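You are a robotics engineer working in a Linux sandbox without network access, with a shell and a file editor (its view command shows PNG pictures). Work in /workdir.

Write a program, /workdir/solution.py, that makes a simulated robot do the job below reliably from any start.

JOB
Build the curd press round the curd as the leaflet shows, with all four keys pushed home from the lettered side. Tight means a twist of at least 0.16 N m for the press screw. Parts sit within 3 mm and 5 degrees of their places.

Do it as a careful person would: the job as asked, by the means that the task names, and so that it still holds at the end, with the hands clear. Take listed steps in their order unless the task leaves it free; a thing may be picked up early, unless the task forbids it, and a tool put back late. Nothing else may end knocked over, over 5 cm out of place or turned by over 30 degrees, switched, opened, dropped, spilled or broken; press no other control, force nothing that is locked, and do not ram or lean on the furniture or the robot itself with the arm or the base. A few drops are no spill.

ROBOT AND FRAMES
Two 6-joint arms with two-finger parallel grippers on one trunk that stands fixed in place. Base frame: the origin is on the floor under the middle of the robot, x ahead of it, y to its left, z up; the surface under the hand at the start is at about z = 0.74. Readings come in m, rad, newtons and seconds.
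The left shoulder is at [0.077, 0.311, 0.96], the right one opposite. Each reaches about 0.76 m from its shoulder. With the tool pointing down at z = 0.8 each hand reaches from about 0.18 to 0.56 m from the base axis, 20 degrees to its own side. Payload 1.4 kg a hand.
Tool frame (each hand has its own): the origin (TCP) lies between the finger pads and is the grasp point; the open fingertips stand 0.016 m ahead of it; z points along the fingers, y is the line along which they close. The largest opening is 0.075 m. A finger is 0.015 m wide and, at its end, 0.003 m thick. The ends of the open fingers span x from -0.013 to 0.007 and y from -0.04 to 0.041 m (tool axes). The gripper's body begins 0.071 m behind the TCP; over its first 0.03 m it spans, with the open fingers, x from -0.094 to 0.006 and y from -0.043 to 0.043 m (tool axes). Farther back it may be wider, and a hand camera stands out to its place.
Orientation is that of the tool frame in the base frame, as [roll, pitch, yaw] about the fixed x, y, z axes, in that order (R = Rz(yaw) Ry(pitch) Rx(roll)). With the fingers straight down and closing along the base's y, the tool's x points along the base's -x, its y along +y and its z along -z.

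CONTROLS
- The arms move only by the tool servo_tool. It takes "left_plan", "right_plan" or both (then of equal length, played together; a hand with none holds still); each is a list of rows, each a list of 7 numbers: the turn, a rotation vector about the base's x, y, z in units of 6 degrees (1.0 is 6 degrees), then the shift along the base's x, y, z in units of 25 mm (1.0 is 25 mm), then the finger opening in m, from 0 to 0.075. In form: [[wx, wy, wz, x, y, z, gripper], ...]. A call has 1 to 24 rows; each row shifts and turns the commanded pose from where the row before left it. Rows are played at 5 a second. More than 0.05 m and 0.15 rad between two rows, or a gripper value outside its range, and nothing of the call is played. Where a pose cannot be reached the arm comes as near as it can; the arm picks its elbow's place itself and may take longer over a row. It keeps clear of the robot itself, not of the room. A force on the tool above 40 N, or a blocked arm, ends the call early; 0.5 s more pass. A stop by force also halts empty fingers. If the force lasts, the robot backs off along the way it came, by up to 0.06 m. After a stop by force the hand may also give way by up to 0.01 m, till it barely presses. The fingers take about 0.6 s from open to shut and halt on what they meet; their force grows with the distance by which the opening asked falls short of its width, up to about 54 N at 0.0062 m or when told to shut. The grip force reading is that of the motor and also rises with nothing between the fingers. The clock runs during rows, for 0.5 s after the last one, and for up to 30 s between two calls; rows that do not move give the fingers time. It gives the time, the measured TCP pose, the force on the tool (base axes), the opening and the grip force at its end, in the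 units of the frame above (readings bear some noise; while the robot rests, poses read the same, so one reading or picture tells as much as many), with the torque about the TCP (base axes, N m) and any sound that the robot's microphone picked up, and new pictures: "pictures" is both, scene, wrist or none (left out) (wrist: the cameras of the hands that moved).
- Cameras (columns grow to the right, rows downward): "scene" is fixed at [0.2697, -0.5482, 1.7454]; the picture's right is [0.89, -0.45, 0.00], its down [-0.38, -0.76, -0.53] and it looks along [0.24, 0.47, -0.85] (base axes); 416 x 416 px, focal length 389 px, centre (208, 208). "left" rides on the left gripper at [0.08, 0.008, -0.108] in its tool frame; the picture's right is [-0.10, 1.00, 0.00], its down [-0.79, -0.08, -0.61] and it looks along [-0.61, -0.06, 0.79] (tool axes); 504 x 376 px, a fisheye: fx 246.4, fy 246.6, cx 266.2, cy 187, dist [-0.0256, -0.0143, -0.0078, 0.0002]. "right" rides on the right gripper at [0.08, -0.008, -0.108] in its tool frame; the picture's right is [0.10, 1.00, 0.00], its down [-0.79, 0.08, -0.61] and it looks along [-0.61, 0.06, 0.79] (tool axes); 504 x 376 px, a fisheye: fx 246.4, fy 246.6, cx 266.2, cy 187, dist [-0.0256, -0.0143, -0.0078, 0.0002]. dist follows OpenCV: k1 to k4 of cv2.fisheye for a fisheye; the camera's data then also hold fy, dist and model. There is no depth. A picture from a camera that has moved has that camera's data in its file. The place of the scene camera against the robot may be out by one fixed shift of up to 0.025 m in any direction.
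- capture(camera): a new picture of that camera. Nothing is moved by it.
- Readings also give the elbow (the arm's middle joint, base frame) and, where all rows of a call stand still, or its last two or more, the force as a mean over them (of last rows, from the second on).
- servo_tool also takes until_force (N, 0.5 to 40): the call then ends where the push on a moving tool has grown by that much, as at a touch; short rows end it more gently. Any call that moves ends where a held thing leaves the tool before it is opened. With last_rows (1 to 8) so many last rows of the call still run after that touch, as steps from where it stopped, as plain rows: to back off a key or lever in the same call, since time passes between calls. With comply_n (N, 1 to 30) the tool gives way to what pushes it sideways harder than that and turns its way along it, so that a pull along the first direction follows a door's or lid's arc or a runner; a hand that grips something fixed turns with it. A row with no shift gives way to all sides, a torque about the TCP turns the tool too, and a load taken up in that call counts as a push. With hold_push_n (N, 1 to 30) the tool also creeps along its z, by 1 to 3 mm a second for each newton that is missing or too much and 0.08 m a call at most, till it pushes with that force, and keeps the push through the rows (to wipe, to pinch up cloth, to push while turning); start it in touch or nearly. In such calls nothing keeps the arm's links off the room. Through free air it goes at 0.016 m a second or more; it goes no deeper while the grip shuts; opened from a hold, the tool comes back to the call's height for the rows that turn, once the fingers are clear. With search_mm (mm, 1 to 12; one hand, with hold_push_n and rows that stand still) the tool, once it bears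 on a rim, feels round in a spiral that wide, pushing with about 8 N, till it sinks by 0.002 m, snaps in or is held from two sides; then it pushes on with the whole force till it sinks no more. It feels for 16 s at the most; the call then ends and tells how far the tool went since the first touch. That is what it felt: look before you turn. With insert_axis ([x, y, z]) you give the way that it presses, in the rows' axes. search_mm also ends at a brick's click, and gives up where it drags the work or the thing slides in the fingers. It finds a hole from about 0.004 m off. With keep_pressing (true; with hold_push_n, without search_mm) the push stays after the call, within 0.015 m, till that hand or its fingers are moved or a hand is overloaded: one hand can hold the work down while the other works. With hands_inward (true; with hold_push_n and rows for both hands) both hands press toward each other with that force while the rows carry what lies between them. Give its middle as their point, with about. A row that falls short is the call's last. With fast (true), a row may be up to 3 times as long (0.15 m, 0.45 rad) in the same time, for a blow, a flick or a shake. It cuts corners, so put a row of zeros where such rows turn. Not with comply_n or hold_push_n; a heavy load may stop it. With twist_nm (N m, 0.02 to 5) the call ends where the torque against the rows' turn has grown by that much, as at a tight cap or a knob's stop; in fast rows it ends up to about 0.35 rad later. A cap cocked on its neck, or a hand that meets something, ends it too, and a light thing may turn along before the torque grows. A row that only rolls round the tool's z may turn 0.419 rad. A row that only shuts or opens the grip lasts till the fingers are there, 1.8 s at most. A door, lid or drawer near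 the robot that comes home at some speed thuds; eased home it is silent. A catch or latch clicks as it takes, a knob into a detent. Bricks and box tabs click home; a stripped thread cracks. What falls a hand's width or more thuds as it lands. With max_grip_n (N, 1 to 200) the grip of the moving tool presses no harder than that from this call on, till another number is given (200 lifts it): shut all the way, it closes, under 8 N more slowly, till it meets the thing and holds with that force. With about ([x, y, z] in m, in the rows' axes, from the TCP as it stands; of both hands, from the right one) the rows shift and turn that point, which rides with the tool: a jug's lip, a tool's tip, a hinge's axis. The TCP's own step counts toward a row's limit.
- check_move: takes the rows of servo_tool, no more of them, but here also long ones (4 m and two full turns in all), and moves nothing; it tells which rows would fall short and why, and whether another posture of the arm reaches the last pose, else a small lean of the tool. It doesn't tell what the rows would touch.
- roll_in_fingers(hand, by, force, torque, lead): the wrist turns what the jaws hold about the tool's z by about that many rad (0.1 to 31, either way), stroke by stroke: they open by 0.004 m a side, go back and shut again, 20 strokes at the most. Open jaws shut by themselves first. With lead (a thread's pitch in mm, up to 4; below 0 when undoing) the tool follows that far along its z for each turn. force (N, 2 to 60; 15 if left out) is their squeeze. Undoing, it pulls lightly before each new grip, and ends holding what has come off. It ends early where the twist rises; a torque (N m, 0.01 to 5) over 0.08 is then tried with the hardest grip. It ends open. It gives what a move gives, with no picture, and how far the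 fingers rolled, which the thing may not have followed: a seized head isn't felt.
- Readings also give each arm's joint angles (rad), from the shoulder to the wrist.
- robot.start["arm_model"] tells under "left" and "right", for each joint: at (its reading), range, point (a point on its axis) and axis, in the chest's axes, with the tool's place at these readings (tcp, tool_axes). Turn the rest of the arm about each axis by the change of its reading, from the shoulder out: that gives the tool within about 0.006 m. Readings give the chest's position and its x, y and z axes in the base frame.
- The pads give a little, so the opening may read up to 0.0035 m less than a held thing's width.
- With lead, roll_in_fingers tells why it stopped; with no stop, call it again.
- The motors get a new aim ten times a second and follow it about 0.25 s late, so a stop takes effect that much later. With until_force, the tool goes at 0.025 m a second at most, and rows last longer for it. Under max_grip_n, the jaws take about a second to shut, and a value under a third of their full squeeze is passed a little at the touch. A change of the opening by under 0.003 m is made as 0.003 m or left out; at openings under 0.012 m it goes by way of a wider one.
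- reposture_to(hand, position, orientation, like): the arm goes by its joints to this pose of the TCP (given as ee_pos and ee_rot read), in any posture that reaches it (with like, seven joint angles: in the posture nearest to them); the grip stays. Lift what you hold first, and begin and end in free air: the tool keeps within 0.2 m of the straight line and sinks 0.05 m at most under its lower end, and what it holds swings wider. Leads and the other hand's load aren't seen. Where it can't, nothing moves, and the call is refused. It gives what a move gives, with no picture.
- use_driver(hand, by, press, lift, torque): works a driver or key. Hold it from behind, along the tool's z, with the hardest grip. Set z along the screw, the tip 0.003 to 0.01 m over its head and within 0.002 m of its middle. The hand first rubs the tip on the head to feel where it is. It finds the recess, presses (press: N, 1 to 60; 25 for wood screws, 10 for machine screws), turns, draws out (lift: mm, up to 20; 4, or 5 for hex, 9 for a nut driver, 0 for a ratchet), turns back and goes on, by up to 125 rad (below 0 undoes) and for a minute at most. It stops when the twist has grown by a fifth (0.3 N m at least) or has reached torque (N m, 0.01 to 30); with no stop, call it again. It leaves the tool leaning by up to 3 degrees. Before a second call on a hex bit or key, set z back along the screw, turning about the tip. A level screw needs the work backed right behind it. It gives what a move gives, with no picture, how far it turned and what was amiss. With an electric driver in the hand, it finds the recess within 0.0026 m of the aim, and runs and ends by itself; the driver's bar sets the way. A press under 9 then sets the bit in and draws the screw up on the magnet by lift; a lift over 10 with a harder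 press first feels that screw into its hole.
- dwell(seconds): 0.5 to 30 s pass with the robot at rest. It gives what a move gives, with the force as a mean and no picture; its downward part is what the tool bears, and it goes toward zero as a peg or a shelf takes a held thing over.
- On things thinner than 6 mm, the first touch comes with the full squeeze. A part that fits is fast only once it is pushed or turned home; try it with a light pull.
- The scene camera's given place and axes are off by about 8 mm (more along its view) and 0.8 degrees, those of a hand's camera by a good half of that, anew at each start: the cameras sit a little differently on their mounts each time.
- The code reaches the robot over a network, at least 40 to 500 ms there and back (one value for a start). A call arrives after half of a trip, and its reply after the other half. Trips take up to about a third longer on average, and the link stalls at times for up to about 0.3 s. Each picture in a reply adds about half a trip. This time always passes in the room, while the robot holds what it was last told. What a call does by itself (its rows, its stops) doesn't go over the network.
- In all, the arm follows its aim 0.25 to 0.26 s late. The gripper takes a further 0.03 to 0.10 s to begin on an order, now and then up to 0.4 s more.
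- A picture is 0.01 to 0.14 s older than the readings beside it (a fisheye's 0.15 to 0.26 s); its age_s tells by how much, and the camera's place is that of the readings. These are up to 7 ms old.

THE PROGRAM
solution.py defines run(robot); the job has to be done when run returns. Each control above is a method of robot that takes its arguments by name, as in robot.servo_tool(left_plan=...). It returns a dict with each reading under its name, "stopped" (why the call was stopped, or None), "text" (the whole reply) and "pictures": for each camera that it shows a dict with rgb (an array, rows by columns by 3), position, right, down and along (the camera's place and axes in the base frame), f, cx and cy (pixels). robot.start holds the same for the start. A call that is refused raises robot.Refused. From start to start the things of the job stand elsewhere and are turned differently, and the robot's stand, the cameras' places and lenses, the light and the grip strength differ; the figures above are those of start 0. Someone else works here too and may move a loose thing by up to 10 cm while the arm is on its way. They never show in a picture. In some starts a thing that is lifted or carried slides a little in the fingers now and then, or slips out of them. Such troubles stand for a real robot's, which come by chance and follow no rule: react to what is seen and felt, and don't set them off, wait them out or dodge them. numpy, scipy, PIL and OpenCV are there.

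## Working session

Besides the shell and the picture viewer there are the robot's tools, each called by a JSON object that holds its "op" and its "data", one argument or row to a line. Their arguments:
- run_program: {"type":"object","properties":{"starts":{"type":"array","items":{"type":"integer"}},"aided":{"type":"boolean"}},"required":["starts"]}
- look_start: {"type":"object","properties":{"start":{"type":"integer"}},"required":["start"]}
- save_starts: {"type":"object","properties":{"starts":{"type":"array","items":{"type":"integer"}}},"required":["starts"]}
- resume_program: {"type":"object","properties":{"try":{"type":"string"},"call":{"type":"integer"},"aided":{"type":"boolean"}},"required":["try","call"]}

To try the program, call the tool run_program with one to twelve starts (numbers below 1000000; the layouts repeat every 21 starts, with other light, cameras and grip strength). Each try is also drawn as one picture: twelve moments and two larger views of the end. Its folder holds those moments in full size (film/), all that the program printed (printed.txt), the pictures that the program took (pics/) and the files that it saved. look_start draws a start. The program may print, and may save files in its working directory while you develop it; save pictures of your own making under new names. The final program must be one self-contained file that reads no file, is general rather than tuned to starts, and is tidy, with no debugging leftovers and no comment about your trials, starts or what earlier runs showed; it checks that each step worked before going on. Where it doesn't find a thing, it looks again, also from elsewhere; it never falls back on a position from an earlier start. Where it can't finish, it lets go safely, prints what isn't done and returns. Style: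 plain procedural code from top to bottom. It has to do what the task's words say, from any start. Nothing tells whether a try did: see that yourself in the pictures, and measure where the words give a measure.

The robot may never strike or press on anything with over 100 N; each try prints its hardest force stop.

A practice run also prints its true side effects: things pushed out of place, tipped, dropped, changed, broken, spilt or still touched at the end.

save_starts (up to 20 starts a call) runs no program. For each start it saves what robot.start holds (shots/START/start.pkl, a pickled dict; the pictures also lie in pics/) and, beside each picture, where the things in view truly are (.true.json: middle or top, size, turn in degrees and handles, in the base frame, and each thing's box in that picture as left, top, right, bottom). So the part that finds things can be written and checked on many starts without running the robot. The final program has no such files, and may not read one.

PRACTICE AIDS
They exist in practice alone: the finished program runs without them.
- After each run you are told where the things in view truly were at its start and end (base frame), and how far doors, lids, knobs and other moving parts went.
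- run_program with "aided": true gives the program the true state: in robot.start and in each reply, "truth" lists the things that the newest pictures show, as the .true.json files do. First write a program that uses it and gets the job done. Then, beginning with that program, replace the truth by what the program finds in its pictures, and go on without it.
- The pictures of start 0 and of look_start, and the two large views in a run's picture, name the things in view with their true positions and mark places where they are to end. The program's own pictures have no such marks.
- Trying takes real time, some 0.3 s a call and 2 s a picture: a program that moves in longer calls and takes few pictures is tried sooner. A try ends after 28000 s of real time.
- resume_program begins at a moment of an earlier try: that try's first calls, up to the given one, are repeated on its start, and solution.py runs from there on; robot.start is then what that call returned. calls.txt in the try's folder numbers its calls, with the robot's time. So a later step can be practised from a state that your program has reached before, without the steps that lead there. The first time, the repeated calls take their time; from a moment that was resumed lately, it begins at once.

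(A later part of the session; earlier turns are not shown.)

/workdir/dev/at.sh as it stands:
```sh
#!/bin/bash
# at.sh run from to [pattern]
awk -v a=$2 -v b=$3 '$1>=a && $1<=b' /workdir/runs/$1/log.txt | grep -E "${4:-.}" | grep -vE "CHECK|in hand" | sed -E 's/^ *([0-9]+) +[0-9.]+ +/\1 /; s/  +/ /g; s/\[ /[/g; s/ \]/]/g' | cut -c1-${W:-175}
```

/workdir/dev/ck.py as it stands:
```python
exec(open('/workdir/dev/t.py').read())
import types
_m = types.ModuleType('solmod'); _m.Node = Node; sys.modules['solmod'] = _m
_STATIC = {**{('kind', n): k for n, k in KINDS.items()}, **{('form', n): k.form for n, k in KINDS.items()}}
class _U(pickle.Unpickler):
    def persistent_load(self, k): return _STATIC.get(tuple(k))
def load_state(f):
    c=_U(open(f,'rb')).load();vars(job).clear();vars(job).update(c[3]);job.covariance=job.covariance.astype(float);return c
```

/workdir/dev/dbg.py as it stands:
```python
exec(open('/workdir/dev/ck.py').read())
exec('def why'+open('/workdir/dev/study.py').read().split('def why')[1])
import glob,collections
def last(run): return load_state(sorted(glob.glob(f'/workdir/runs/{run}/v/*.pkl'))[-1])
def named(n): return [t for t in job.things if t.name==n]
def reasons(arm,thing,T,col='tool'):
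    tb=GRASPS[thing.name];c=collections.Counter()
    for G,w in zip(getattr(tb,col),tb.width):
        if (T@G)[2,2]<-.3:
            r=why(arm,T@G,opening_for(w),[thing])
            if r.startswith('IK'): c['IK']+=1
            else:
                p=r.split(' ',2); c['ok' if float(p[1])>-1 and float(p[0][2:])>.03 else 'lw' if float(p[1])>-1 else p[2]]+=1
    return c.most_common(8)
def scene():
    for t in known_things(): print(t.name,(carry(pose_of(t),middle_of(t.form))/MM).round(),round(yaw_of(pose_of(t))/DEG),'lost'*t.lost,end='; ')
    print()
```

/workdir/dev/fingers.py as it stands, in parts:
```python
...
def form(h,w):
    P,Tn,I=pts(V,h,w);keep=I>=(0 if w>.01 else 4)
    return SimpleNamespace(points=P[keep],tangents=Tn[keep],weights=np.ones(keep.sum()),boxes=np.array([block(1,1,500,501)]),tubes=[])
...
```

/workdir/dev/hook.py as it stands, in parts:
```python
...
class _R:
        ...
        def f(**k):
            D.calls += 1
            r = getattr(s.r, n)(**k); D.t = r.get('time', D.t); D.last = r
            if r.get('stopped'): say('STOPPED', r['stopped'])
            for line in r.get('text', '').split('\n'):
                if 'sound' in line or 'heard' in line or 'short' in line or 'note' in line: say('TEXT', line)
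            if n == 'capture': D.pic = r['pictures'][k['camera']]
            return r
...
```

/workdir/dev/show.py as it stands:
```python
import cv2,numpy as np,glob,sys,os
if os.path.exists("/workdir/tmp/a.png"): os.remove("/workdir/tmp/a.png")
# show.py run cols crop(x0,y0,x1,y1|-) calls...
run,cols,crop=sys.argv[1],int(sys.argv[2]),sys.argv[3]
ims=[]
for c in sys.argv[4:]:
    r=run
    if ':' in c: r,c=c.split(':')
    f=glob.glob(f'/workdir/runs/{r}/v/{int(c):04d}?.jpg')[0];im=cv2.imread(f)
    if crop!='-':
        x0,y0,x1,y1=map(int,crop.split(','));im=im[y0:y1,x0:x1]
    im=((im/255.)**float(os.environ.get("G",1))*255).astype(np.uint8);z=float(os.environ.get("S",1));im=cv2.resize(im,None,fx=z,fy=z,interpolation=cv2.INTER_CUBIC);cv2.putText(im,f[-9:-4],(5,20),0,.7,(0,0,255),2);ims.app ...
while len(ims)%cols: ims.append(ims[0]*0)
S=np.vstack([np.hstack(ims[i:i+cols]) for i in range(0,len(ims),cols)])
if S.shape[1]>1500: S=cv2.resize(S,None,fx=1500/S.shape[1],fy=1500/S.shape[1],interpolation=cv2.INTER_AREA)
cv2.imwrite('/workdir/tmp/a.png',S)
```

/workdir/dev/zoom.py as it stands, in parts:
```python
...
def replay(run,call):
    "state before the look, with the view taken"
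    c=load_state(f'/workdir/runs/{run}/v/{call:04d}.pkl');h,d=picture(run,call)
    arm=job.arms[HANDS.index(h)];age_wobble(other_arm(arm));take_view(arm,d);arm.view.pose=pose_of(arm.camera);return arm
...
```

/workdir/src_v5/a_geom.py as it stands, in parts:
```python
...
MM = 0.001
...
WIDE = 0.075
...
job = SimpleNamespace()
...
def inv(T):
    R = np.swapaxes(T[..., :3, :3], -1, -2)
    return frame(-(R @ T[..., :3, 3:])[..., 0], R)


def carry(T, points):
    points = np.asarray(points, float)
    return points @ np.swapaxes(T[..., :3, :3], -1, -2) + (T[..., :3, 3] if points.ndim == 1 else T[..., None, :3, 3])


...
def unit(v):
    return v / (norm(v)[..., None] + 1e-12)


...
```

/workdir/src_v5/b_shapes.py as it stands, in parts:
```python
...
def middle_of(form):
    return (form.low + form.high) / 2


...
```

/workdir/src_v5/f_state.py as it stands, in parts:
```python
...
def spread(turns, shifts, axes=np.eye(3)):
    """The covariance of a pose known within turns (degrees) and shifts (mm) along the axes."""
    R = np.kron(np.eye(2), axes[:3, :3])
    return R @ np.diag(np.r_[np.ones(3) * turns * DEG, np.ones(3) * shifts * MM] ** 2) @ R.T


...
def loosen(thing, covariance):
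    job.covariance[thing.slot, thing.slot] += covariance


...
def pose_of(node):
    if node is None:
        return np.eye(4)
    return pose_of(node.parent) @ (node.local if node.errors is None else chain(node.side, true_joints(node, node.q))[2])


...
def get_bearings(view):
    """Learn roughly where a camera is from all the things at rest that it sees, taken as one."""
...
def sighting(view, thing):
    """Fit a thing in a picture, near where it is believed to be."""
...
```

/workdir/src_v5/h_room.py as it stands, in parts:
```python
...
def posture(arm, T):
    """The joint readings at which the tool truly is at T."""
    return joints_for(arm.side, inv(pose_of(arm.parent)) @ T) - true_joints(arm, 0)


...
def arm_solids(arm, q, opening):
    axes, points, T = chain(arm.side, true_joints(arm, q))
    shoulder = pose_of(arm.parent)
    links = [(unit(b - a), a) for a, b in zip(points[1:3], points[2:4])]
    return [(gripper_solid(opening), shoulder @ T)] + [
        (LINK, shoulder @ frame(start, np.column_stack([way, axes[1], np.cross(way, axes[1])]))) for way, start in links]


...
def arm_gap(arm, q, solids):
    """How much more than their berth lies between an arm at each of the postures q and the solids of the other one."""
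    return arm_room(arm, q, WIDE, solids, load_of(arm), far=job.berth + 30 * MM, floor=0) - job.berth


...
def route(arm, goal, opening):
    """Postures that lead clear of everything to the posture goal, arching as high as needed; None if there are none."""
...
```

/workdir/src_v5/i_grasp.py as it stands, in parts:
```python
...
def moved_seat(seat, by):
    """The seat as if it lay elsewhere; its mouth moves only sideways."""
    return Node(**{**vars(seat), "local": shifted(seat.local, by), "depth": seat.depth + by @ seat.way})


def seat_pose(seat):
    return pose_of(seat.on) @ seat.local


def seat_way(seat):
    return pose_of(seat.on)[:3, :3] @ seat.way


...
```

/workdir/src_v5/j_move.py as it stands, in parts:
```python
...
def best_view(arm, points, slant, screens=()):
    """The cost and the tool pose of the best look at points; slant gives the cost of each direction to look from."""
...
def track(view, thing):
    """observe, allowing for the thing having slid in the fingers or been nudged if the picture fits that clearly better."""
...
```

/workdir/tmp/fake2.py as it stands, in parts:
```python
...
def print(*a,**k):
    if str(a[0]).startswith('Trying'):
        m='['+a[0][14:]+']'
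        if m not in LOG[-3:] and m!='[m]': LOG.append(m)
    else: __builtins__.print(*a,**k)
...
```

```bash
cd /workdir && W=170 dev/at.sh 023_start6 698 714 | head -30; cat > tmp/t1.py <<'E'
exec(open('/workdir/dev/dbg.py').read())
np.set_printoptions(precision=3,suppress=True,linewidth=170)
load_state(f'runs/023_start6/v/0708.pkl')
for a in job.arms: print(a.name,(pose_of(a)[:3,3]/MM).round(),a.q)
keys=named('short key')
for key in keys:
  seat=moved_seat(key.seat,key.seat.way*key.seat.rest)
  way, inward = seat_way(seat), key.form.points @ (seat.local[:3, :3].T @ seat.way)
  rear = key.form.points[inward < inward.min() + 20 * MM]
  points = carry(seat_pose(seat), rear[::max(1, len(rear) // 24)])
  print('key',(points.mean(0)/MM).round())
  for viewer, other in itertools.permutations(job.arms):
    last = unit(pose_of(viewer.camera)[:3, 3] - points.mean(0))
    c,T=best_view(viewer, points, lambda ways: 1.5 * (ways @ way) ** 2 + np.maximum(ways @ last, 0) ** 8, arm_solids(other, other.q, other.width))
    print(viewer.name,c,None if T is None else (T[:3,3]/MM).round(), None if T is None else route(viewer,posture(viewer,T),WIDE) is not None, arm_gap(viewer,viewer.q[None],arm_solids(other,other.q,other.width)))
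E
python3 tmp/t1.py; for s in 12 13 15 3; do echo "## $s";  grep -E "recheck foot|===== 17 short" runs/023_start$s/log.txt | cut -c1-90; done
```

```text
698 look l base 0.83/620/1 d0.1,0.0 | screw 0.65/329/4 d0.2,0.9 T?
698 is_in True foot [-0.3 -0.1 -0.9] rot [0.5 -0.4 0.4]
698 fits True foot [-0.3 -0.1 -0.9] rot [0.5 -0.4 0.4] [] -> foot [-0.3 -0.1 -0.9] rot [0.5 -0.4 0.4]
698 ===== recheck long key
698 EXAMINE
699 move r at [563. -193. 793.] len 308 err [-2. 0.2 3.2] w 75.0
700 move l at [402. -198. 839.] len 258 err [-0.6 -1.5 1.8] w 75.0
701 look r base 0.91/487/0 d0.1,0.1 | long k 0.90/129/0 d0.1,0.2 T [99.8 -32.1 -18.6] est [100. -32.2 -17.8] tilt 90 yaw 0.0
702 look l base 0.87/275/0 d0.6,0.1 | long k 0.77/78/0 d0.2,0.1 T [99.8 -32.1 -18.6] est [100. -32.2 -17.8] tilt 90 yaw 0.0
702 recheck foot [-0.6 -0.2 1.9] rot [1. -0.5 0.7]
702 ===== recheck long key
702 EXAMINE
703 move l at [300. -144. 832.] len 115 err [1. -0.1 -1.3] w 75.0
704 look r base 0.92/488/0 d0.2,0.1 | long k! 0.00/0/0 d0.0,0.0 T [-99.8 -33.1 -18.4] est [-100.5 -32. -18.2] tilt 90 yaw 0.0
705 look l base 0.85/428/1 d0.6,0.1 | long k 0.77/102/1 d0.4,0.5 T [-99.8 -33.1 -18.4] est [-100.6 -32. -17.9] tilt 90 yaw 0.0
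705 recheck foot [-0.5 -0. 1.2] rot [0.4 0.9 -0.1]
705 ===== recheck short key
705 EXAMINE
706 move r at [507. -120. 961.] len 193 err [1.6 2.6 -0.2] w 75.0
707 look r base 0.95/291/0 d0.5,0.1 | short 0.71/149/16 d1.5,1.0 T [99.4 -10.6 126.4] est [101. -11.3 126.4] tilt 92 yaw -1.0
708 look l base 0.86/428/1 d0.2,0.1 | short ! 0.00/0/0 d0.0,0.0 T [99.4 -10.6 126.4] est [101. -11.3 126.4] tilt 92 yaw -1.0
708 recheck foot [-0.4 0.9 0.1] rot [-2. 0.8 -0.4]
708 ===== recheck short key
708 EXAMINE
709 look r base 0.94/291/1 d0.2,0.0 | short ! 0.00/0/0 d0.0,0.0 T [-100. -12.6 126.6] est [-100.6 -10.6 127.3] tilt 92 yaw -2.0
710 look l base 0.80/450/2 d0.4,0.0 | short ! 0.00/0/0 d0.0,0.0 T [-100. -12.6 126.6] est [-100.6 -10.6 127.3] tilt 92 yaw -2.0
710 EXAMINE
711 look r base 0.94/291/1 d0.1,0.0 | short ! 0.00/0/0 d0.0,0.0 T [-100. -12.6 126.6] est [-100.6 -10.6 127.3] tilt 92 yaw -2.0
712 look l base 0.80/470/2 d0.3,0.0 | short ! 0.00/0/0 d0.0,0.0 T [-100. -12.7 126.6] est [-100.6 -10.6 127.3] tilt 92 yaw -2.0
712 EXAMINE
left [ 300. -144.  833.] [0.961 0.77  1.369 0.602 1.37  0.754]
right [ 507. -123.  963.] [0.234 0.572 1.227 1.099 1.347 1.648]
key [310. -36. 912.]
left 1.82098671912022 [385. -40. 969.] False [0.016]
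right 3.3955282473394446 [ 193. -144. 1022.] False [0.026]
key [504. -87. 913.]
left 2.8807980953997947 [ 381.  -55. 1021.] True [0.016]
right 2.0736938671552707 [ 577. -151.  936.] True [0.026]
## 12
 786 2021.5 recheck foot [-0.4  0.9  4.3] rot [ 2.2 -0.2  0.2]
 789 2029.6 recheck foot [ 0.6 -0.5  1.5] rot [ 1.  -1.5  0.1]
 793 2042.0 ===== 17 short key
 804 2070.3 recheck foot [-0.4 -0.1  0.8] rot [-0.9  0.4 -0.6]
 807 2081.5 recheck foot [0.1 1.4 0.8] rot [-2.1 -0.6  0.6]
## 13
 608 1566.7 recheck foot [-0.7 -0.6  1.5] rot [0.6 0.2 0.4]
 612 1582.4 recheck foot [ 0.1 -0.2  1.9] rot [ 1.1 -1.   0.2]
 616 1596.5 ===== 17 short key
 627 1634.2 recheck foot [-0.3 -0.5  0.5] rot [-0.5 -0.1 -0.3]
 632 1653.8 recheck foot [-0.3  1.5  0.8] rot [-1.8  0.   0. ]
## 15
 628 1387.7 recheck foot [-0.8 -0.8  2.7] rot [ 1.3 -0.7  0.6]
 632 1400.8 recheck foot [0.2 0.8 2.3] rot [ 1.3 -1.5  0.4]
 636 1415.9 ===== 17 short key
 645 1437.8 recheck foot [-0.4 -0.   0.4] rot [-1.4 -0.2 -0.4]
 648 1449.3 ===== 17 short key
 658 1476.5 recheck foot [ 0.3 -0.4  1.3] rot [-1.6  0.5  0.1]
## 3
 688 1769.4 recheck foot [-1.   2.4  1.5] rot [ 1.  -1.5  0.8]
 693 1789.5 recheck foot [-0.5  0.1  2.1] rot [ 1.  -0.2  0.2]
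 697 1801.6 ===== 17 short key
 707 1829.0 recheck foot [-0.4 -0.2  0.9] rot [-2.1  0.7 -0.1]
 712 1847.6 ===== 17 short key
 723 1883.7 recheck foot [-0.  -0.2  0.8] rot [-1.4  0.5 -0.2]
```

```bash
cd /workdir && ls runs/023_start16 | tr '\n' ' ' | cut -c1-600; echo; ls runs/023_start16/film | tr '\n' ' '; echo; W=190 dev/at.sh 023_start16 618 660 "short|recheck|long k" | cut -c1-200 | head -40; cat dev/hook.py | sed -n 1,60p
```

```text
calls.txt ck_0018.pkl ck_0027.pkl ck_0043.pkl ck_0052.pkl ck_0063.pkl ck_0071.pkl ck_0089.pkl ck_0096.pkl ck_0120.pkl ck_0128.pkl ck_0147.pkl ck_0155.pkl ck_0173.pkl ck_0182.pkl ck_0210.pkl ck_0218.pkl ck_0245.pkl ck_0264.pkl ck_0282.pkl ck_0291.pkl ck_0308.pkl ck_0316.pkl ck_0337.pkl ck_0345.pkl ck_0366.pkl ck_0375.pkl ck_0391.pkl ck_0412.pkl ck_0424.pkl ck_0432.pkl ck_0449.pkl ck_0470.pkl ck_0483.pkl ck_0492.pkl ck_0512.pkl ck_0520.pkl ck_0538.pkl ck_0555.pkl ck_0566.pkl ck_0575.pkl ck_0593.pkl ck_0603.pkl ck_0611.pkl ck_0646.pkl film film.png log.txt pics printed.txt solution.py v 

00_0s.png 01_77s.png 02_117s.png 03_188s.png 04_298s.png 05_408s.png 06_634s.png 07_844s.png 08_1055s.png 09_1306s.png 10_1532s.png 11_1851s.png 
624 look r base! 0.00/0/0 d0.0,0.0 | short ! 0.32/253/4 d0.0,0.0 | screw 0.64/389/2 d0.9,1.3 T?
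629 ===== recheck long key
633 look r base 0.82/388/0 d0.3,0.1 | long k 0.84/102/0 d0.4,0.1 T [-100.4 -31.1 -18.9] est [-100.8 -32. -17.2] tilt 90 yaw -1.0
634 look l base 0.86/424/2 d0.3,0.2 | long k 0.72/34/0 d0.2,0.1 T [-100.4 -31.1 -18.9] est [-100.8 -31.9 -17.2] tilt 90 yaw -1.0
634 recheck foot [-1.6 0.1 2.9] rot [1.4 -0.2 0.8]
634 ===== recheck long key
637 look r base 0.95/354/0 d0.3,0.1 | long k 0.90/93/0 d0.3,0.2 T [100. -33.2 -18.2] est [100.4 -31.6 -18.] tilt 90 yaw 0.0
638 look l base 0.81/397/1 d0.4,0.1 | long k! 0.00/0/0 d0.0,0.0 T [100. -33.2 -18.2] est [100.4 -31.6 -18.] tilt 90 yaw 0.0
638 recheck foot [0.1 0.3 1.9] rot [1.2 -1.4 0.3]
638 ===== recheck short key
641 look r base 0.89/210/1 d0.2,0.1 | short 0.78/189/11 d1.2,1.1 T [98.9 -12. 126.8] est [100.5 -11.6 126.9] tilt 92 yaw -2.0
642 look l base 0.89/194/0 d0.1,0.0 | short 0.74/57/2 d0.5,0.0 T [98.9 -11.9 126.8] est [100.6 -11.3 126.9] tilt 92 yaw -2.0
642 recheck foot [-0.8 0.7 0.5] rot [-1.5 0.5 -1.6]
642 ===== recheck short key
645 look r base 0.89/320/1 d0.3,0.2 | short 0.64/160/3 d0.9,0.4 T [-101.2 -10.8 126.1] est [-100.3 -11. 127.3] tilt 92 yaw -2.0
646 look l base 0.94/425/1 d0.8,0.1 | short 0.71/138/3 d0.4,0.5 T [-101.2 -10.7 126.1] est [-100.3 -11.3 127.3] tilt 92 yaw -2.0
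646 recheck foot [-0.7 1. 0.9] rot [-1.8 0.1 -0.9]


# ================================================================ DEV HOOK
import os, sys, pickle, time, types, glob, traceback, json
np.set_printoptions(precision=2, suppress=True, linewidth=200)
_m = types.ModuleType('solmod'); _m.Node = Node; Node.__module__ = 'solmod'; sys.modules['solmod'] = _m
D = SimpleNamespace(calls=0, t=0.0, log=open('log.txt', 'w', buffering=1), step=0, skip=0, t0=time.time(), start=int(os.getcwd().split('start')[-1]), notes=[])
D.cfg = json.load(open('/workdir/dev/cfg.json'))
os.makedirs('v', exist_ok=True); TRIES = D.cfg.get('tries', 10)
_STATIC = {**{('kind', n): k for n, k in KINDS.items()}, **{('form', n): k.form for n, k in KINDS.items()}}
def say(*a): print_(f'{D.calls:4d} {D.t:6.1f}', *a, file=D.log)
print_ = print
def print(*a):
    say('PRINT', *a)
    if 'not finished' in str(a[0]): print_(f'[{D.calls}]', *a)
class _P(pickle.Pickler):
    def persistent_id(self, o):
        if o is job.robot or isinstance(o, SimpleNamespace) and hasattr(o, 'slopes'): return ('none', '')
        for k, v in _STATIC.items():
            if o is v: return k
class _U(pickle.Unpickler):
    def persistent_load(self, k): return _STATIC.get(tuple(k))
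def checkpoint(tag):
    say('CHECKPOINT', tag)
    with open(f'ck_{D.calls:04d}.pkl', 'wb') as f: _P(f).dump((D.t, D.calls, D.step, vars(job)))
class _R:
    def __init__(s, r): s.r = r; s.start = r.start; s.Refused = r.Refused
    def __getattr__(s, n):
        def f(**k):
            D.calls += 1
            r = getattr(s.r, n)(**k); D.t = r.get('time', D.t); D.last = r
            if r.get('stopped'): say('STOPPED', r['stopped'])
            for line in r.get('text', '').split('\n'):
                if 'sound' in line or 'heard' in line or 'short' in line or 'note' in line: say('TEXT', line)
            if n == 'capture': D.pic = r['pictures'][k['camera']]
            return r
        return f
_begin, _survey, _install, _parts, _lettered, _follow, _track, _look, _bear, _put, _take, _plan, _find, _setf, _run, _sits, _poke, _isin, _tighten, _roll, _insert = (
    begin, survey, install, parts, find_lettered_side, follow, track, look, bear, put, take, plan_move, find, set_fingers, run, sits, poke, is_in, tighten, roll, insert)
_NAMES = {'base': 'press base', 'plate': 'drain plate', 'curd': 'curd block', 'side board': 'grooved board', 'follower': 'press follower', 'pad': 'thrust pad',
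          'upright': 'press upright', 'beam': 'press beam', 'screw': 'press screw'}
D.truth = {}; D.thing = None
def _wanted(step):
    todo = D.cfg.get('steps', {}).get(str(D.start), D.cfg.get('default'))
    if todo is None or step == 1: return True
    if step > max(todo): raise Trouble('dev stop')
    return step in todo
def begin(robot):
    _begin(_R(robot)); job.memo = {}
    if robot.start['time'] > 0:
        best = None
        for f in sorted(glob.glob(f'/workdir/runs/{D.cfg["from"]}_start{D.start}/ck_*.pkl')):
            c = _U(open(f, 'rb')).load()
            e = abs(c[0] - robot.start['time']) / 5 + 20 * (np.abs(c[3]['arms'][0].read - job.arms[0].read).max() + np.abs(c[3]['arms'][1].read - job.arms[1].read).max())
            if best is None or e < least: best, least, which = c, e, f
        say('resume from', which, least, robot.start['time'], best[0])
        r = job.robot; D.t, D.calls, D.skip, state = best
        vars(job).update(state); job.robot = r; take_readings(robot.start); say('RESUMED')
        vars(job).setdefault('berth', BERTH); vars(job).setdefault('in_the_way', None)
        for t in job.things:
```

```bash
cd /workdir && ls runs/023_start16/pics | tail -4; sed -n 60,104p dev/hook.py; sed -n 120,200p dev/hook.py; W=150 dev/at.sh 023_start16 647 799 | grep -vE "move" | cut -c1-130 | awk 'NR<12 || NR>70' | head -70
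```

```text
847_right.json
847_right.png
848_left.json
848_left.png
        for t in job.things:
            for k, v in dict(awkward=False, origin=pose_of(t) if is_known(t) else None, confirmed=False, detours=0, misses=[]).items(): vars(t).setdefault(k, v)
            if t.seat: vars(t.seat).setdefault('drop', 0)
def survey():
    if not D.skip: _survey()
def parts(name):
    if name not in job.memo: job.memo[name] = _parts(name)
    return job.memo[name]
def find_lettered_side():
    _lettered(); say('LETTERED yaw', round(yaw_of(job.base.local) / DEG))
_keyh, _setbase, _recheck, _examine = keyhole_signs, set_base, recheck, examine
def keyhole_signs(view, base):
    r = _keyh(view, base); say('signs', np.round(r, 1).tolist()); return r
def set_base():
    return D.skip > 1 or _setbase()
_ORDER = {'base': 1, 'plate': 2, 'curd': 3, 'side board': 4, 'end board': 6, 'follower': 8, 'pad': 9, 'upright': 10, 'long key': 12, 'beam': 14, 'short key': 15, 'screw': 17}
D.done = []
def install(thing, seats):
    if thing not in D.done:
        D.step = _ORDER[thing.name] + sum(t.name == thing.name for t in D.done); D.done.append(thing); thing.seats = seats
        if D.step < D.skip or not _wanted(D.step): return
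    say('=====', D.step, thing.name); checkpoint('install'); t = D.t; D.thing = thing
    try: _install(thing, seats)
    finally: D.notes.append(f'{thing.name[:2]}{D.t - t:.0f}')
def recheck(key):
    if key in job.built and D.skip < 18:
        D.thing = key; say('===== recheck', key.name); _recheck(key); say('recheck', rel(key, moved_seat(key.seat, key.seat.way * key.seat.rest)))
def examine(arm, thing, seat):
    say('EXAMINE'); return _examine(arm, thing, seat)
def put(arm, seat):
    checkpoint('put'); D.seat = seat; _put(arm, seat)
def poke(key):
    checkpoint('poke'); D.seat = moved_seat(key.seat, key.seat.way * key.seat.rest); _poke(key)
def plan_move(thing, seats):
    P = _plan(thing, seats); T = pose_of(thing) @ P.grasp.tool[0]
    say('plan', thing.name, P.arm.name, round(P.mark, 2), 'direct' if P.seat in seats else 'staging', 'pt', carry(P.grasp.gripped[0], PAD_POINT * Z) / MM,
        'lean', round(np.arccos(-T[2, 2]) / DEG), 'skew', round(norm(gap(P.grasp.tool[0], P.grasp.gripped[0])[:3]) / DEG), 'seat', (seat_pose(P.seat)[:3, 3] / MM).round())
    return P
def follow(arm, path, pace=1.0):
    try: _follow(arm, path, pace)
    finally:
        e = gap(tool_at(arm, path[-1]), tool_at(arm, arm.q))
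        say('move', arm.name[0], 'at', pose_of(arm)[:3, 3].round(3) * 1000, 'len', round(norm(gap(*tool_at(arm, path[[0, -1]]))[3:]) / MM), 'err', (e[3:] / MM).round(1), 'w', round(arm.width / MM, 1))
def set_fingers(arm, opening, **o):
    q = arm.q; _setf(arm, opening, **o); say('fingers', arm.name[0], round(opening / MM, 1), '->', round(arm.width / MM, 1), 'F', D.last[arm.name + '_gripper_force'], 'moved', (gap(tool_at(arm, q), pose_of(arm))[3:] / MM).round(1))
def track(view, thing):
    T = inv(pose_of(view.camera)) @ pose_of(thing); f = sighting(view, thing); r = _track(view, thing)
    view.pose = pose_of(view.camera); e = gap(view.pose @ T @ frame(middle_of(thing.form)), pose_of(thing) @ frame(middle_of(thing.form)))
    if thing is D.thing or thing is job.base or (f.length > 60 and (not r or norm(e[3:]) > 1.5 * MM)):
        D.seen.append(f'{thing.name[:6]}{"" if r else "!"} {f.score:.2f}/{f.length:.0f}/{f.strain:.0f} d{norm(e[3:]) / MM:.1f},{norm(e[:3]) / DEG:.1f}')
    return r
def draw(view, name):
    view.pose = pose_of(view.camera); im = cv2.resize(view.rgb, None, fx=2, fy=2, interpolation=cv2.INTER_CUBIC)
    for t in known_things():
        p, _, _ = outline(view, t.form, pose_of(t), in_the_way(t, view))
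        for u, v in ((pixels(view, carry(inv(view.pose) @ pose_of(t), p)) + .5) * 2).astype(int):
            im[v, u] = (255, 0, 255) if t.parent in job.arms else (0, 255, 255)
    cv2.imwrite(f'v/{D.calls:04d}{name}.jpg', im[:620, :, ::-1], [cv2.IMWRITE_JPEG_QUALITY, 92, cv2.IMWRITE_JPEG_SAMPLING_FACTOR, cv2.IMWRITE_JPEG_SAMPLING_FACTOR_444])
def _truth_line(thing):
    L = D.last.get('truth') or []
    for t in L:
        if t['name'] == 'press base': D.tbase = t
    if thing is None or not is_known(thing) or not hasattr(D, 'tbase') or not is_known(job.base): return ''
    B = pose_of(job.base); mid = carry(pose_of(thing), middle_of(thing.form))
    ts = [t for t in L if t['name'] == _NAMES.get(thing.name, thing.name)]
    if not ts: return 'T?'
    t = min(ts, key=lambda t: norm(np.array(t['centre']) - mid))
    if thing is job.base or norm(mid - B[:3, 3]) > 0.22: return f'T d{((np.array(t["centre"]) - mid) / MM).round()} tilt {t["tilt"]} yaw {t["yaw"]}'
    true = (B[:3, :3].T @ (np.array(t['centre']) - D.tbase['centre'])) / MM - [0, 0, 22.5]
    return f'T {true.round(1)} est {(carry(inv(B), mid) / MM).round(1)} tilt {t["tilt"]} yaw {t["yaw"] - D.tbase["yaw"]}'
def look(arm, *things):
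    D.seen = []
    if D.cfg.get('states'):
        with open(f'v/{D.calls + 1:04d}.pkl', 'wb') as f: _P(f).dump((D.t, D.calls, D.step, vars(job)))
    r = _look(arm, *things); say('look', arm.name[0], ' | '.join(D.seen), _truth_line(D.thing) if 'truth' in D.last else ''); draw(arm.view, arm.name[0])
    if arm.held is not None: say('   in hand', (arm.held.local[:3, 3] / MM).round(1), (turn_of(arm.held.local[:3, :3] @ D.__dict__.get('R0', np.eye(3)).T) / DEG).round(1))
    return r
def take(arm, thing, grasp):
    D.R0 = inv(grasp.gripped[0])[:3, :3]; _take(arm, thing, grasp)
def find(thing, views, region, least=0.37, count=6):
    r = _find(thing, views, region, least, count); say('find', thing.name, r, round(thing.mark, 2), r and (carry(pose_of(thing), middle_of(thing.form)) / MM).round()); return r
def run(robot):
    try: _run(robot)
    except Exception:
        say(traceback.format_exc()); print_(traceback.format_exc()[-600:])
    print_(' '.join(D.notes), f'calls {D.calls} t {D.t:.0f} real {time.time() - D.t0:.0f}')
TIGHT = D.cfg.get('tight', TIGHT); STROKES = D.cfg.get('strokes', STROKES)
def tighten(screw):
    if D.step == 18 and D.cfg.get('tight'): return True
    D.step = 18; _wanted(D.step); say('=====', D.step, 'tighten'); checkpoint('tighten'); D.thing = screw; return _tighten(screw)
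def roll(arm, screw, R, end):
    a = roll_of(arm, R); _roll(arm, screw, R, end); L = D.last
    say('roll', round(a / DEG), round(end / DEG), round(roll_of(arm, R) / DEG, 1), 'w', round(arm.width / MM, 1), 'g', L[arm.name + '_gripper_force'], 'ft', L[arm.name + '_ft_torque'], L[arm.name + '_contact_force'], 'h', round(over_pad(screw) / MM, 1))
    D.n = getattr(D, 'n', 0) + (arm.twist > 0.13)
    if D.cfg.get('tight') and D.n > 40: raise Trouble('dev stop')
    if D.cfg.get('tight') and arm.twist > 0.13 and end > a: look(other_arm(arm), job.base); say('   truth', [(t['name'][-5:], t['centre'], t['yaw']) for t in D.last.get('truth', []) if t['name'] in ('press base', 'press screw', 'thrust pad', 'press follower', 'press beam')])
650 look r base 0.75/361/3 d0.2,0.4 | screw 0.64/263/2 d0.2,0.2 | screw 0.65/263/1 d0.1,0.1 T?
651 look l base 0.80/692/1 d0.4,0.1 | screw 0.56/206/2 d0.2,0.3 | screw 0.57/202/2 d0.1,0.2 T?
656 roll 29 198 197.6 w 18.0 g 1.3 ft [-0.06, 0.02, 0.04] [2.5, 1.4, 1.8] h 12.2
657 roll 198 180 180.0 w 18.0 g 1.7 ft [0.04, -0.03, 0.0] [-3.1, -1.6, -0.2] h 11.4
661 look r base 0.89/211/0 d0.4,0.0 | uprigh! 0.45/62/2 d0.0,0.0 | screw 0.73/309/1 d0.3,4.8 | screw 0.73/308/0 d0.1,0.1 T?
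662 look l base 0.79/693/1 d0.2,0.0 | screw 0.60/194/3 d0.2,0.3 | screw 0.61/193/2 d0.2,0.2 T?
665 roll 0 198 197.7 w 17.7 g 1.4 ft [-0.12, 0.05, 0.07] [3.1, 1.9, 1.8] h 11.4
666 roll 198 180 180.2 w 17.7 g 1.2 ft [-0.02, 0.06, -0.07] [-1.4, -1.9, 0.1] h 10.4
670 look r base 0.89/195/1 d0.5,0.1 | screw 0.69/309/1 d0.2,0.6 | screw 0.69/309/0 d0.1,0.1 T?
671 look l base 0.80/691/1 d0.2,0.0 | screw 0.58/194/3 d0.3,0.3 | screw 0.58/194/1 d0.1,0.1 T?
674 roll 0 198 197.4 w 18.0 g 1.1 ft [0.0, 0.04, 0.02] [6.8, 4.4, 1.9] h 10.4
777 roll 160 175 174.0 w 17.7 g 1.1 ft [0.02, -0.02, 0.06] [2.5, 0.3, 0.5] h 1.3
778 roll 174 189 188.1 w 18.0 g 2.6 ft [-0.06, -0.02, 0.08] [1.5, 1.1, 0.6] h 1.3
779 roll 188 198 197.0 w 18.4 g 4.9 ft [-0.15, -0.06, 0.14] [3.2, 1.1, 1.3] h 1.3
780 STOPPED stopped in row 3 (right hand): the held thing left the tool; the commanded pose is now the measured one
780 roll 197 179 183.3 w 18.0 g 3.4 ft [0.04, 0.06, -0.02] [0.3, 0.3, 0.3] h 0.3
784 look r base 0.94/190/1 d0.3,0.0 | screw 0.64/392/2 d0.3,7.7 | screw 0.64/391/0 d0.1,0.1 T?
785 look l base 0.81/696/1 d0.1,0.0 | screw 0.53/150/1 d0.2,0.1 | screw 0.54/150/1 d0.1,0.1 T?
788 roll 10 25 24.2 w 17.7 g 0.4 ft [-0.11, 0.01, 0.05] [0.5, -1.1, 0.0] h 0.3
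789 roll 24 39 37.7 w 19.0 g 8.7 ft [-0.08, -0.01, 0.21] [-3.5, -2.7, 0.1] h 0.3
790 roll 38 43 40.8 w 19.4 g 11.0 ft [-0.15, 0.06, 0.28] [0.6, 0.6, 2.2] h 0.3
791 roll 41 46 43.3 w 19.7 g 11.6 ft [-0.27, 0.03, 0.33] [-2.0, -2.6, -0.2] h 0.3
792 roll 43 48 45.7 w 19.7 g 11.4 ft [-0.16, 0.02, 0.32] [-2.7, -1.8, 0.0] h 0.3
793 roll 46 51 47.6 w 20.1 g 14.0 ft [-0.23, 0.12, 0.61] [-2.3, -3.6, 2.7] h 0.3
794 roll 48 53 48.5 w 20.4 g 15.4 ft [-0.24, 0.01, 0.56] [-2.2, -1.5, 0.7] h 0.3
795 STOPPED stopped in row 5 (right hand): the held thing left the tool; the commanded pose is now the measured one
795 roll 49 31 30.4 w 17.7 g 0.1 ft [0.04, 0.01, 0.0] [-0.5, -1.1, -0.1] h 0.2
```

```bash
cd /workdir && cat dev/ck.py; sed -n 1,25p dev/rep.py; cat src/f_state.py | sed -n 1,220p
```

```text
exec(open('/workdir/dev/t.py').read())
import types
_m = types.ModuleType('solmod'); _m.Node = Node; sys.modules['solmod'] = _m
_STATIC = {**{('kind', n): k for n, k in KINDS.items()}, **{('form', n): k.form for n, k in KINDS.items()}}
class _U(pickle.Unpickler):
    def persistent_load(self, k): return _STATIC.get(tuple(k))
def load_state(f):
    c=_U(open(f,'rb')).load();vars(job).clear();vars(job).update(c[3]);job.covariance=job.covariance.astype(float);return c
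# replay held-part episodes of runs with the current src; compare with logged truth
import sys
_argv=sys.argv; sys.argv=sys.argv[:1]
exec(open('/workdir/dev/zoom.py').read())
sys.argv=_argv
import re,copy
def episodes(run):
    L=open(f'/workdir/runs/{run}/log.txt').read().split('\n');name=None;eps=[];cur=None
    for l in L:
        w=l.split()
        if len(w)<3: continue
        if w[2]=='=====': name=' '.join(w[4:]);cur=None
        if w[2]=='CHECKPOINT' and w[3]=='put': cur=[];eps.append((name,cur))
        if w[2] in('plan','fits') or w[2]=='PRINT': cur=None
        if w[2]=='look' and cur is not None:
            m=re.search(r'T \[([^\]]*)\] est \[([^\]]*)\] tilt (\S+) yaw (\S+)',l)
            cur.append((int(w[0]),m and (np.array(m[1].split(),float),np.array(m[2].split(),float),float(m[3]),float(m[4]))))
    return [(n,c) for n,c in eps if n!='base' and len(c)>1]
def state(run,call): return _U(open(f'/workdir/runs/{run}/v/{call:04d}.pkl','rb')).load()[3]
def play(run,name,calls,verbose=False):
    load_state(f'/workdir/runs/{run}/v/{calls[0][0]:04d}.pkl')
    arm=[a for a in job.arms if a.held is not None][0];thing=arm.held;k=job.things.index(thing);out=[];last=None
    pairs=[]
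    for c,t in calls:
        if pairs and len(pairs[-1])==1 and pairs[-1][0][0]==c-1: pairs[-1].append((c,t))


# ---------------------------------------------------------------- what is known: a tree of poses and their joint covariance

SKEW = 1.5 * DEG
WOBBLE = 0.35 * DEG


class Node(SimpleNamespace):
    """A pose in the tree; it equals only itself."""
    __eq__, __hash__ = object.__eq__, object.__hash__


def spread(turns, shifts, axes=np.eye(3)):
    """The covariance of a pose known within turns (degrees) and shifts (mm) along the axes."""
    R = np.kron(np.eye(2), axes[:3, :3])
    return R @ np.diag(np.r_[np.ones(3) * turns * DEG, np.ones(3) * shifts * MM] ** 2) @ R.T


def add_node(parent, local, covariance, **more):
    first = len(job.covariance)
    job.covariance = np.pad(job.covariance, (0, len(covariance)))
    job.covariance[first:, first:] = covariance
    job.nodes.append(Node(parent=parent, local=local, slot=slice(first, len(job.covariance)), errors=None, **more))
    return job.nodes[-1]


def add_arm(name):
    """An arm hangs on a shoulder and carries a camera; each of its joints reads off by a fixed and a changing angle."""
    side = SIDE[name]
    shoulder = add_node(None, frame([0.06, 0.3 * side, 0.96], rx(0.3 * DEG * side) @ ry(-0.7 * DEG)), spread(0.5, 3))
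    arm = add_node(shoulder, None, np.diag(np.repeat([SKEW, WOBBLE], 6) ** 2), name=name, side=side, held=None, view=None,
                   command=None, opening=WIDE, read=np.zeros(6), play=np.zeros(6))
    arm.errors = np.zeros(12)
    arm.camera = add_node(arm, nominal_mount(side), spread(0.5, 4.5))
    return arm


def attach(thing, parent, local, covariance):
    """Forget all that was known of where a thing is, and put it anew on a parent (None: the room)."""
    job.covariance[thing.slot] = job.covariance[:, thing.slot] = 0
    job.covariance[thing.slot, thing.slot] = covariance
    thing.parent, thing.local = parent, local


def loosen(thing, covariance):
    job.covariance[thing.slot, thing.slot] += covariance


def true_joints(arm, q):
    return q + arm.errors[:6] + arm.errors[6:]


def pose_of(node):
    if node is None:
        return np.eye(4)
    return pose_of(node.parent) @ (node.local if node.errors is None else chain(node.side, true_joints(node, node.q))[2])


def lever(offset):
    """What a nudge of a rigid body amounts to at a point that lies off its origin."""
    M = np.eye(6)
    M[3:, :3] = np.cross(np.eye(3), offset).T
    return M


def joint_jacobian(side, q):
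    axes, points, T = chain(side, q)
    return np.swapaxes(np.concatenate([axes, np.cross(axes, T[..., None, :3, 3] - points)], -1), -1, -2)


def sensitivity(node, point):
    """How each unknown nudges a node, taken at a point that rides with it."""
    J = np.zeros((6, len(job.covariance)))
    while node is not None:
        own = lever(point - pose_of(node)[:3, 3]) @ np.kron(np.eye(2), pose_of(node.parent)[:3, :3])
        J[:, node.slot] = own if node.errors is None else np.tile(own @ joint_jacobian(node.side, true_joints(node, node.q)), 2)
        node = node.parent
    return J


def relation(node, other, point=None):
    """The sensitivity and the covariance of a node's pose relative to another."""
    point = pose_of(node)[:3, 3] if point is None else point
    H = sensitivity(node, point) - sensitivity(other, point)
    return H, H @ job.covariance @ H.T


def learn(H, before, off, after):
    """Take in that a relation, known within before, has turned out to be off by off, within after."""
    gain = job.covariance @ H.T @ np.linalg.inv(before)
    job.covariance -= gain @ (before - after) @ gain.T
    job.covariance = (job.covariance + job.covariance.T) / 2
    change = gain @ off
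    for node in job.nodes:
        if node.errors is not None:
            node.errors = node.errors + change[node.slot]
        elif node.local is not None:
            node.local = nudged(node.local, change[node.slot])


def age_wobble(arm):
    """What was learnt of the changing part of an arm's errors fades as its posture changes."""
    keep = np.exp(-0.5 * (norm(arm.q - arm.q_seen) / 0.8) ** 2 - 0.008 * (norm(arm.q - arm.q_seen) > 0.002))
    rows = np.arange(arm.slot.start + 6, arm.slot.stop)
    arm.errors[6:] *= keep
    job.covariance[rows] *= keep
    job.covariance[:, rows] *= keep
    job.covariance[rows, rows] += (1 - keep ** 2) * WOBBLE ** 2
    arm.q_seen = arm.q


def take_readings(reply):
    """The joints' angles are what the motors read, less backlash and flexing. An arm without a command is commanded to where it is."""
    for arm in job.arms:
        tool = frame(reply[arm.name + "_ee_pos"], Rotation.from_euler("xyz", reply[arm.name + "_ee_rot"]).as_matrix())
        read = joints_for(arm.side, shifted(tool, -np.array([0.06, 0.3 * arm.side, 0.96])))
        if np.isnan(read).any():
            read = np.delete(reply[arm.name + "_joint angles"], 2)
        if arm.command is None:
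            arm.command, arm.slack = read, np.zeros(6)
        arm.play = np.where(np.abs(read - arm.read) < 0.01, np.clip(arm.play + (read - arm.read) / 0.001, -1, 1), arm.slack)
        arm.read, arm.q = read, read - arm.play * JOINT_BACKLASH - (arm.command - read) * JOINT_FLEX
        arm.width, arm.twist = reply[arm.name + "_gripper_width"], reply[arm.name + "_ft_torque"][2]


# ---------------------------------------------------------------- seeing things

def take_view(arm, picture):
    age_wobble(arm)
    arm.view = make_view(picture)
    other = other_arm(arm)
    arm.view.camera, arm.view.screens = arm.camera, arm_solids(other, other.q, other.width)
    mask_gripper(arm.view, arm)


def edges_only(points, tangents, weights):
    return SimpleNamespace(points=points, tangents=tangents, weights=weights, bevels=0 * points, boxes=np.zeros((0, 2, 3)), tubes=[])


def find_camera(arm, picture):
    """Learn how the camera sits on the gripper from the outline of the fingers."""
    fingers = shape([block(1, 1, -200, -199)], lines=[pair for line in finger_outlines(arm) for pair in zip(line, line[1:])])
    view, tool = make_view(picture), pose_of(arm)
    view.pose = pose_of(arm.camera)
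    H, before = relation(arm, arm.camera)
    before += spread(0.4, [0.3, 0.3, 0.6], tool)
    found = locate(view, fingers, tool, np.linalg.inv(before), reach=24)
    learn(H, before, gap(tool, found.pose), np.linalg.inv(found.info))


def is_known(node):
    return node is None or node in job.arms or (node.local is not None and is_known(node.parent))


def known_things():
    return [thing for thing in job.things if is_known(thing)]


def in_the_way(thing, view):
    """The other things, with their poses, that may hide a part of this one."""
    points = carry(pose_of(thing), thing.form.points[::max(1, len(thing.form.points) // 80)])
    others = [(other.form, pose_of(other)) for other in known_things() if other is not thing] + view.screens
    return [(form, T) for form, T in others
            if hidden_by(np.array([[form.low, form.high]]), carry(inv(T), view.pose[:3, 3]), carry(inv(T), points), 8 * MM).any()]


def expectation(view, thing, point):
    """The relation of a thing to a camera, with what no picture can tell added to its covariance."""
    H, covariance = relation(thing, view.camera, point)
    sight = point - view.pose[:3, 3]
    covariance += spread(0.15, 0.1 + 0.7 * norm(sight))
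    covariance[3:, 3:] += np.outer(sight, sight) * 0.003 ** 2
    return H, covariance


def doubt_in_pixels(view, covariance, T, point):
    """How far a point that rides with a pose may be from where it is expected in a picture."""
    sight = point - view.pose[:3, 3]
    across = (np.eye(3) - np.outer(unit(sight), unit(sight))) @ lever(point - T[:3, 3])[3:]
    return np.sqrt(np.linalg.eigvalsh(across @ covariance @ across.T)[-1]) / norm(sight) * view.focal[0]


def get_bearings(view):
    """Learn roughly where a camera is from all the things at rest that it sees, taken as one."""
    view.pose = pose_of(view.camera)
    seen = []
    for thing in known_things():
        T = pose_of(thing)
        if thing.parent not in job.arms and is_clear(view, pixels(view, carry(inv(view.pose) @ T, thing.form.points[::5]))).any():
            points, tangents, weights = outline(view, thing.form, T, in_the_way(thing, view))
            seen.append((weights @ drawn(view, T, points, tangents)[2], thing, carry(T, points), tangents @ T[:3, :3].T, weights))
    if sum(item[0] for item in seen) < 150:
        return
    anchor = max(seen, key=lambda item: item[0])[1]
    points, tangents, weights = (np.concatenate([item[i] for item in seen]) for i in (2, 3, 4))
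    T, thin = frame(points.mean(0)), len(points) // 700 + 1
    H, before = expectation(view, anchor, T[:3, 3])
    doubt = doubt_in_pixels(view, before, T, T[:3, 3])
    if doubt > 1.5:
        scene = edges_only(points[::thin] - T[:3, 3], tangents[::thin] * thin, weights[::thin])
        found = locate(view, scene, T, np.linalg.inv(before), reach=min(30, 6 + 3 * doubt))
        if found.score > 0.3:
            seen_to = np.linalg.inv(np.linalg.inv(found.info - np.linalg.inv(before) + firmness(30, 300)) + spread(0.3, 0.8))
            after = np.linalg.inv(np.linalg.inv(before) + seen_to)
            learn(H, before, gap(T, found.pose), after)


def sighting(view, thing):
    """Fit a thing in a picture, near where it is believed to be."""
    view.pose, T = pose_of(view.camera), pose_of(thing)
    H, before = expectation(view, thing, T[:3, 3])
    doubt = doubt_in_pixels(view, before, T, carry(T, middle_of(thing.form)))
    others = in_the_way(thing, view)
    if doubt > 2:
        found = locate(view, thing.form, T, np.linalg.inv(before), others, min(30, 3 + 2 * doubt))
    else:
        found = fit(view, thing.form, T, np.linalg.inv(before), others, (3, 2, 1.5, 1.0, 0.7))
    found.lesson = H, before, gap(T, found.pose), np.linalg.inv(found.info)
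    return found
```

```bash
cd /workdir && cat dev/zoom.py | head -30
```

```text
# helpers to replay a look of a run offline
exec(open('/workdir/dev/ck.py').read())
def picture(run,call):
    caps=[int(l.split()[0]) for l in open(f'/workdir/runs/{run}/calls.txt') if 'capture' in l and l.split()[0].isdigit()]
    fs=[f for f in sorted(glob.glob(f'/workdir/runs/{run}/pics/*.png'),key=lambda f:int(os.path.basename(f).split('_')[0])) if not os.path.basename(f).startswith('000')]
    assert len(fs)==len(caps),(len(fs),len(caps))
    f=fs[caps.index(call)];d=json.load(open(f[:-3]+'json'));d['rgb']=np.array(Image.open(f).convert('RGB'));return f.split('_')[-1][:-4],d
def replay(run,call):
    "state before the look, with the view taken"
    c=load_state(f'/workdir/runs/{run}/v/{call:04d}.pkl');h,d=picture(run,call)
    arm=job.arms[HANDS.index(h)];age_wobble(other_arm(arm));take_view(arm,d);arm.view.pose=pose_of(arm.camera);return arm
def dots(view,items,thing,s=6,pad=14,gamma=.7):
    im=(cv2.resize(view.rgb,None,fx=s,fy=s,interpolation=cv2.INTER_CUBIC)/255.)**gamma*255;im=im.astype(np.uint8)
    for T,col in items:
        p,_,_=outline(view,thing.form,T,in_the_way(thing,view))
        for u,v in (pixels(view,carry(inv(view.pose)@T,p))+.5)*s: cv2.circle(im,(int(u),int(v)),1,col,-1)
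    b=np.maximum(np.array(around(view,thing.form,items[0][0],pad))*s,0).astype(int)
    return im[b[1]:b[3],b[0]:b[2]]
def current(name):
    held=[a.held for a in job.arms if a.held is not None]
    if held: return held[0]
    return ([t for t in job.memo[name] if t not in job.built]+job.memo[name][-1:])[0]
if __name__=='__main__' and len(sys.argv)>2 and sys.argv[1][0]=='0':
    ims=[]
    for c in sys.argv[4:]:
        run=sys.argv[1]
        if ':' in c: run,c=c.split(':')
        arm=replay(run,int(c));v=arm.view;t=current(sys.argv[2]);get_bearings(v)
        for o in [job.base]+job.built: track(v,o)
        v.pose=pose_of(v.camera);T=pose_of(t);rel=inv(v.pose)@T;track(v,t);v.pose=pose_of(v.camera)
```

```bash
cd /workdir && cat > tmp/t1.py <<'E'
import sys; sys.argv=sys.argv[:1]
exec(open('/workdir/dev/zoom.py').read())
np.set_printoptions(precision=1,suppress=True,linewidth=170)
run='023_start16'
L=[l.split() for l in open(f'runs/{run}/log.txt')]
calls=[int(w[0]) for w in L if len(w)>3 and w[2]=='look' and w[3]=='l' and int(w[0])>647]
ims=[]
for c in calls[::2]:
    arm=replay(run,c); v=arm.view; get_bearings(v); track(v,job.base)
    out=[]
    for k in [t for t in job.things if t.name=='short key']:
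        loosen(k, spread(0.5,[0.3,3,0.3],k.local)); f=sighting(v,k)
        out.append(f'{(carry(inv(pose_of(job.base))@f.pose,middle_of(k.form))/MM)} {f.score:.2f}/{f.length:.0f}')
    print(c,*out)
E
python3 tmp/t1.py;  G=.7 S=1 python3 dev/show.py 023_start16 2 - 651 785 650 784
```

```text
651 [100.7 -11.  125.9] 0.60/60 [-100.2  -10.3  127.3] 0.79/31
671 [100.6  -9.9 127.2] 0.56/33 [-100.2   -9.3  127.3] 0.77/36
689 [100.8 -11.6 127.1] 0.60/34 [-100.3  -10.4  127.1] 0.71/29
707 [100.7 -11.5 126.9] 0.56/27 [-100.1  -10.   127.1] 0.73/33
725 [100.8 -12.  126.9] 0.51/24 [-99.9  -9.4 127.2] 0.78/39
743 [100.7 -11.7 126.4] 0.50/12 [-99.7  -9.8 127.2] 0.76/40
785 [100.7 -11.3 126.4] 0.37/12 [-99.7 -10.  127.1] 0.76/38
```

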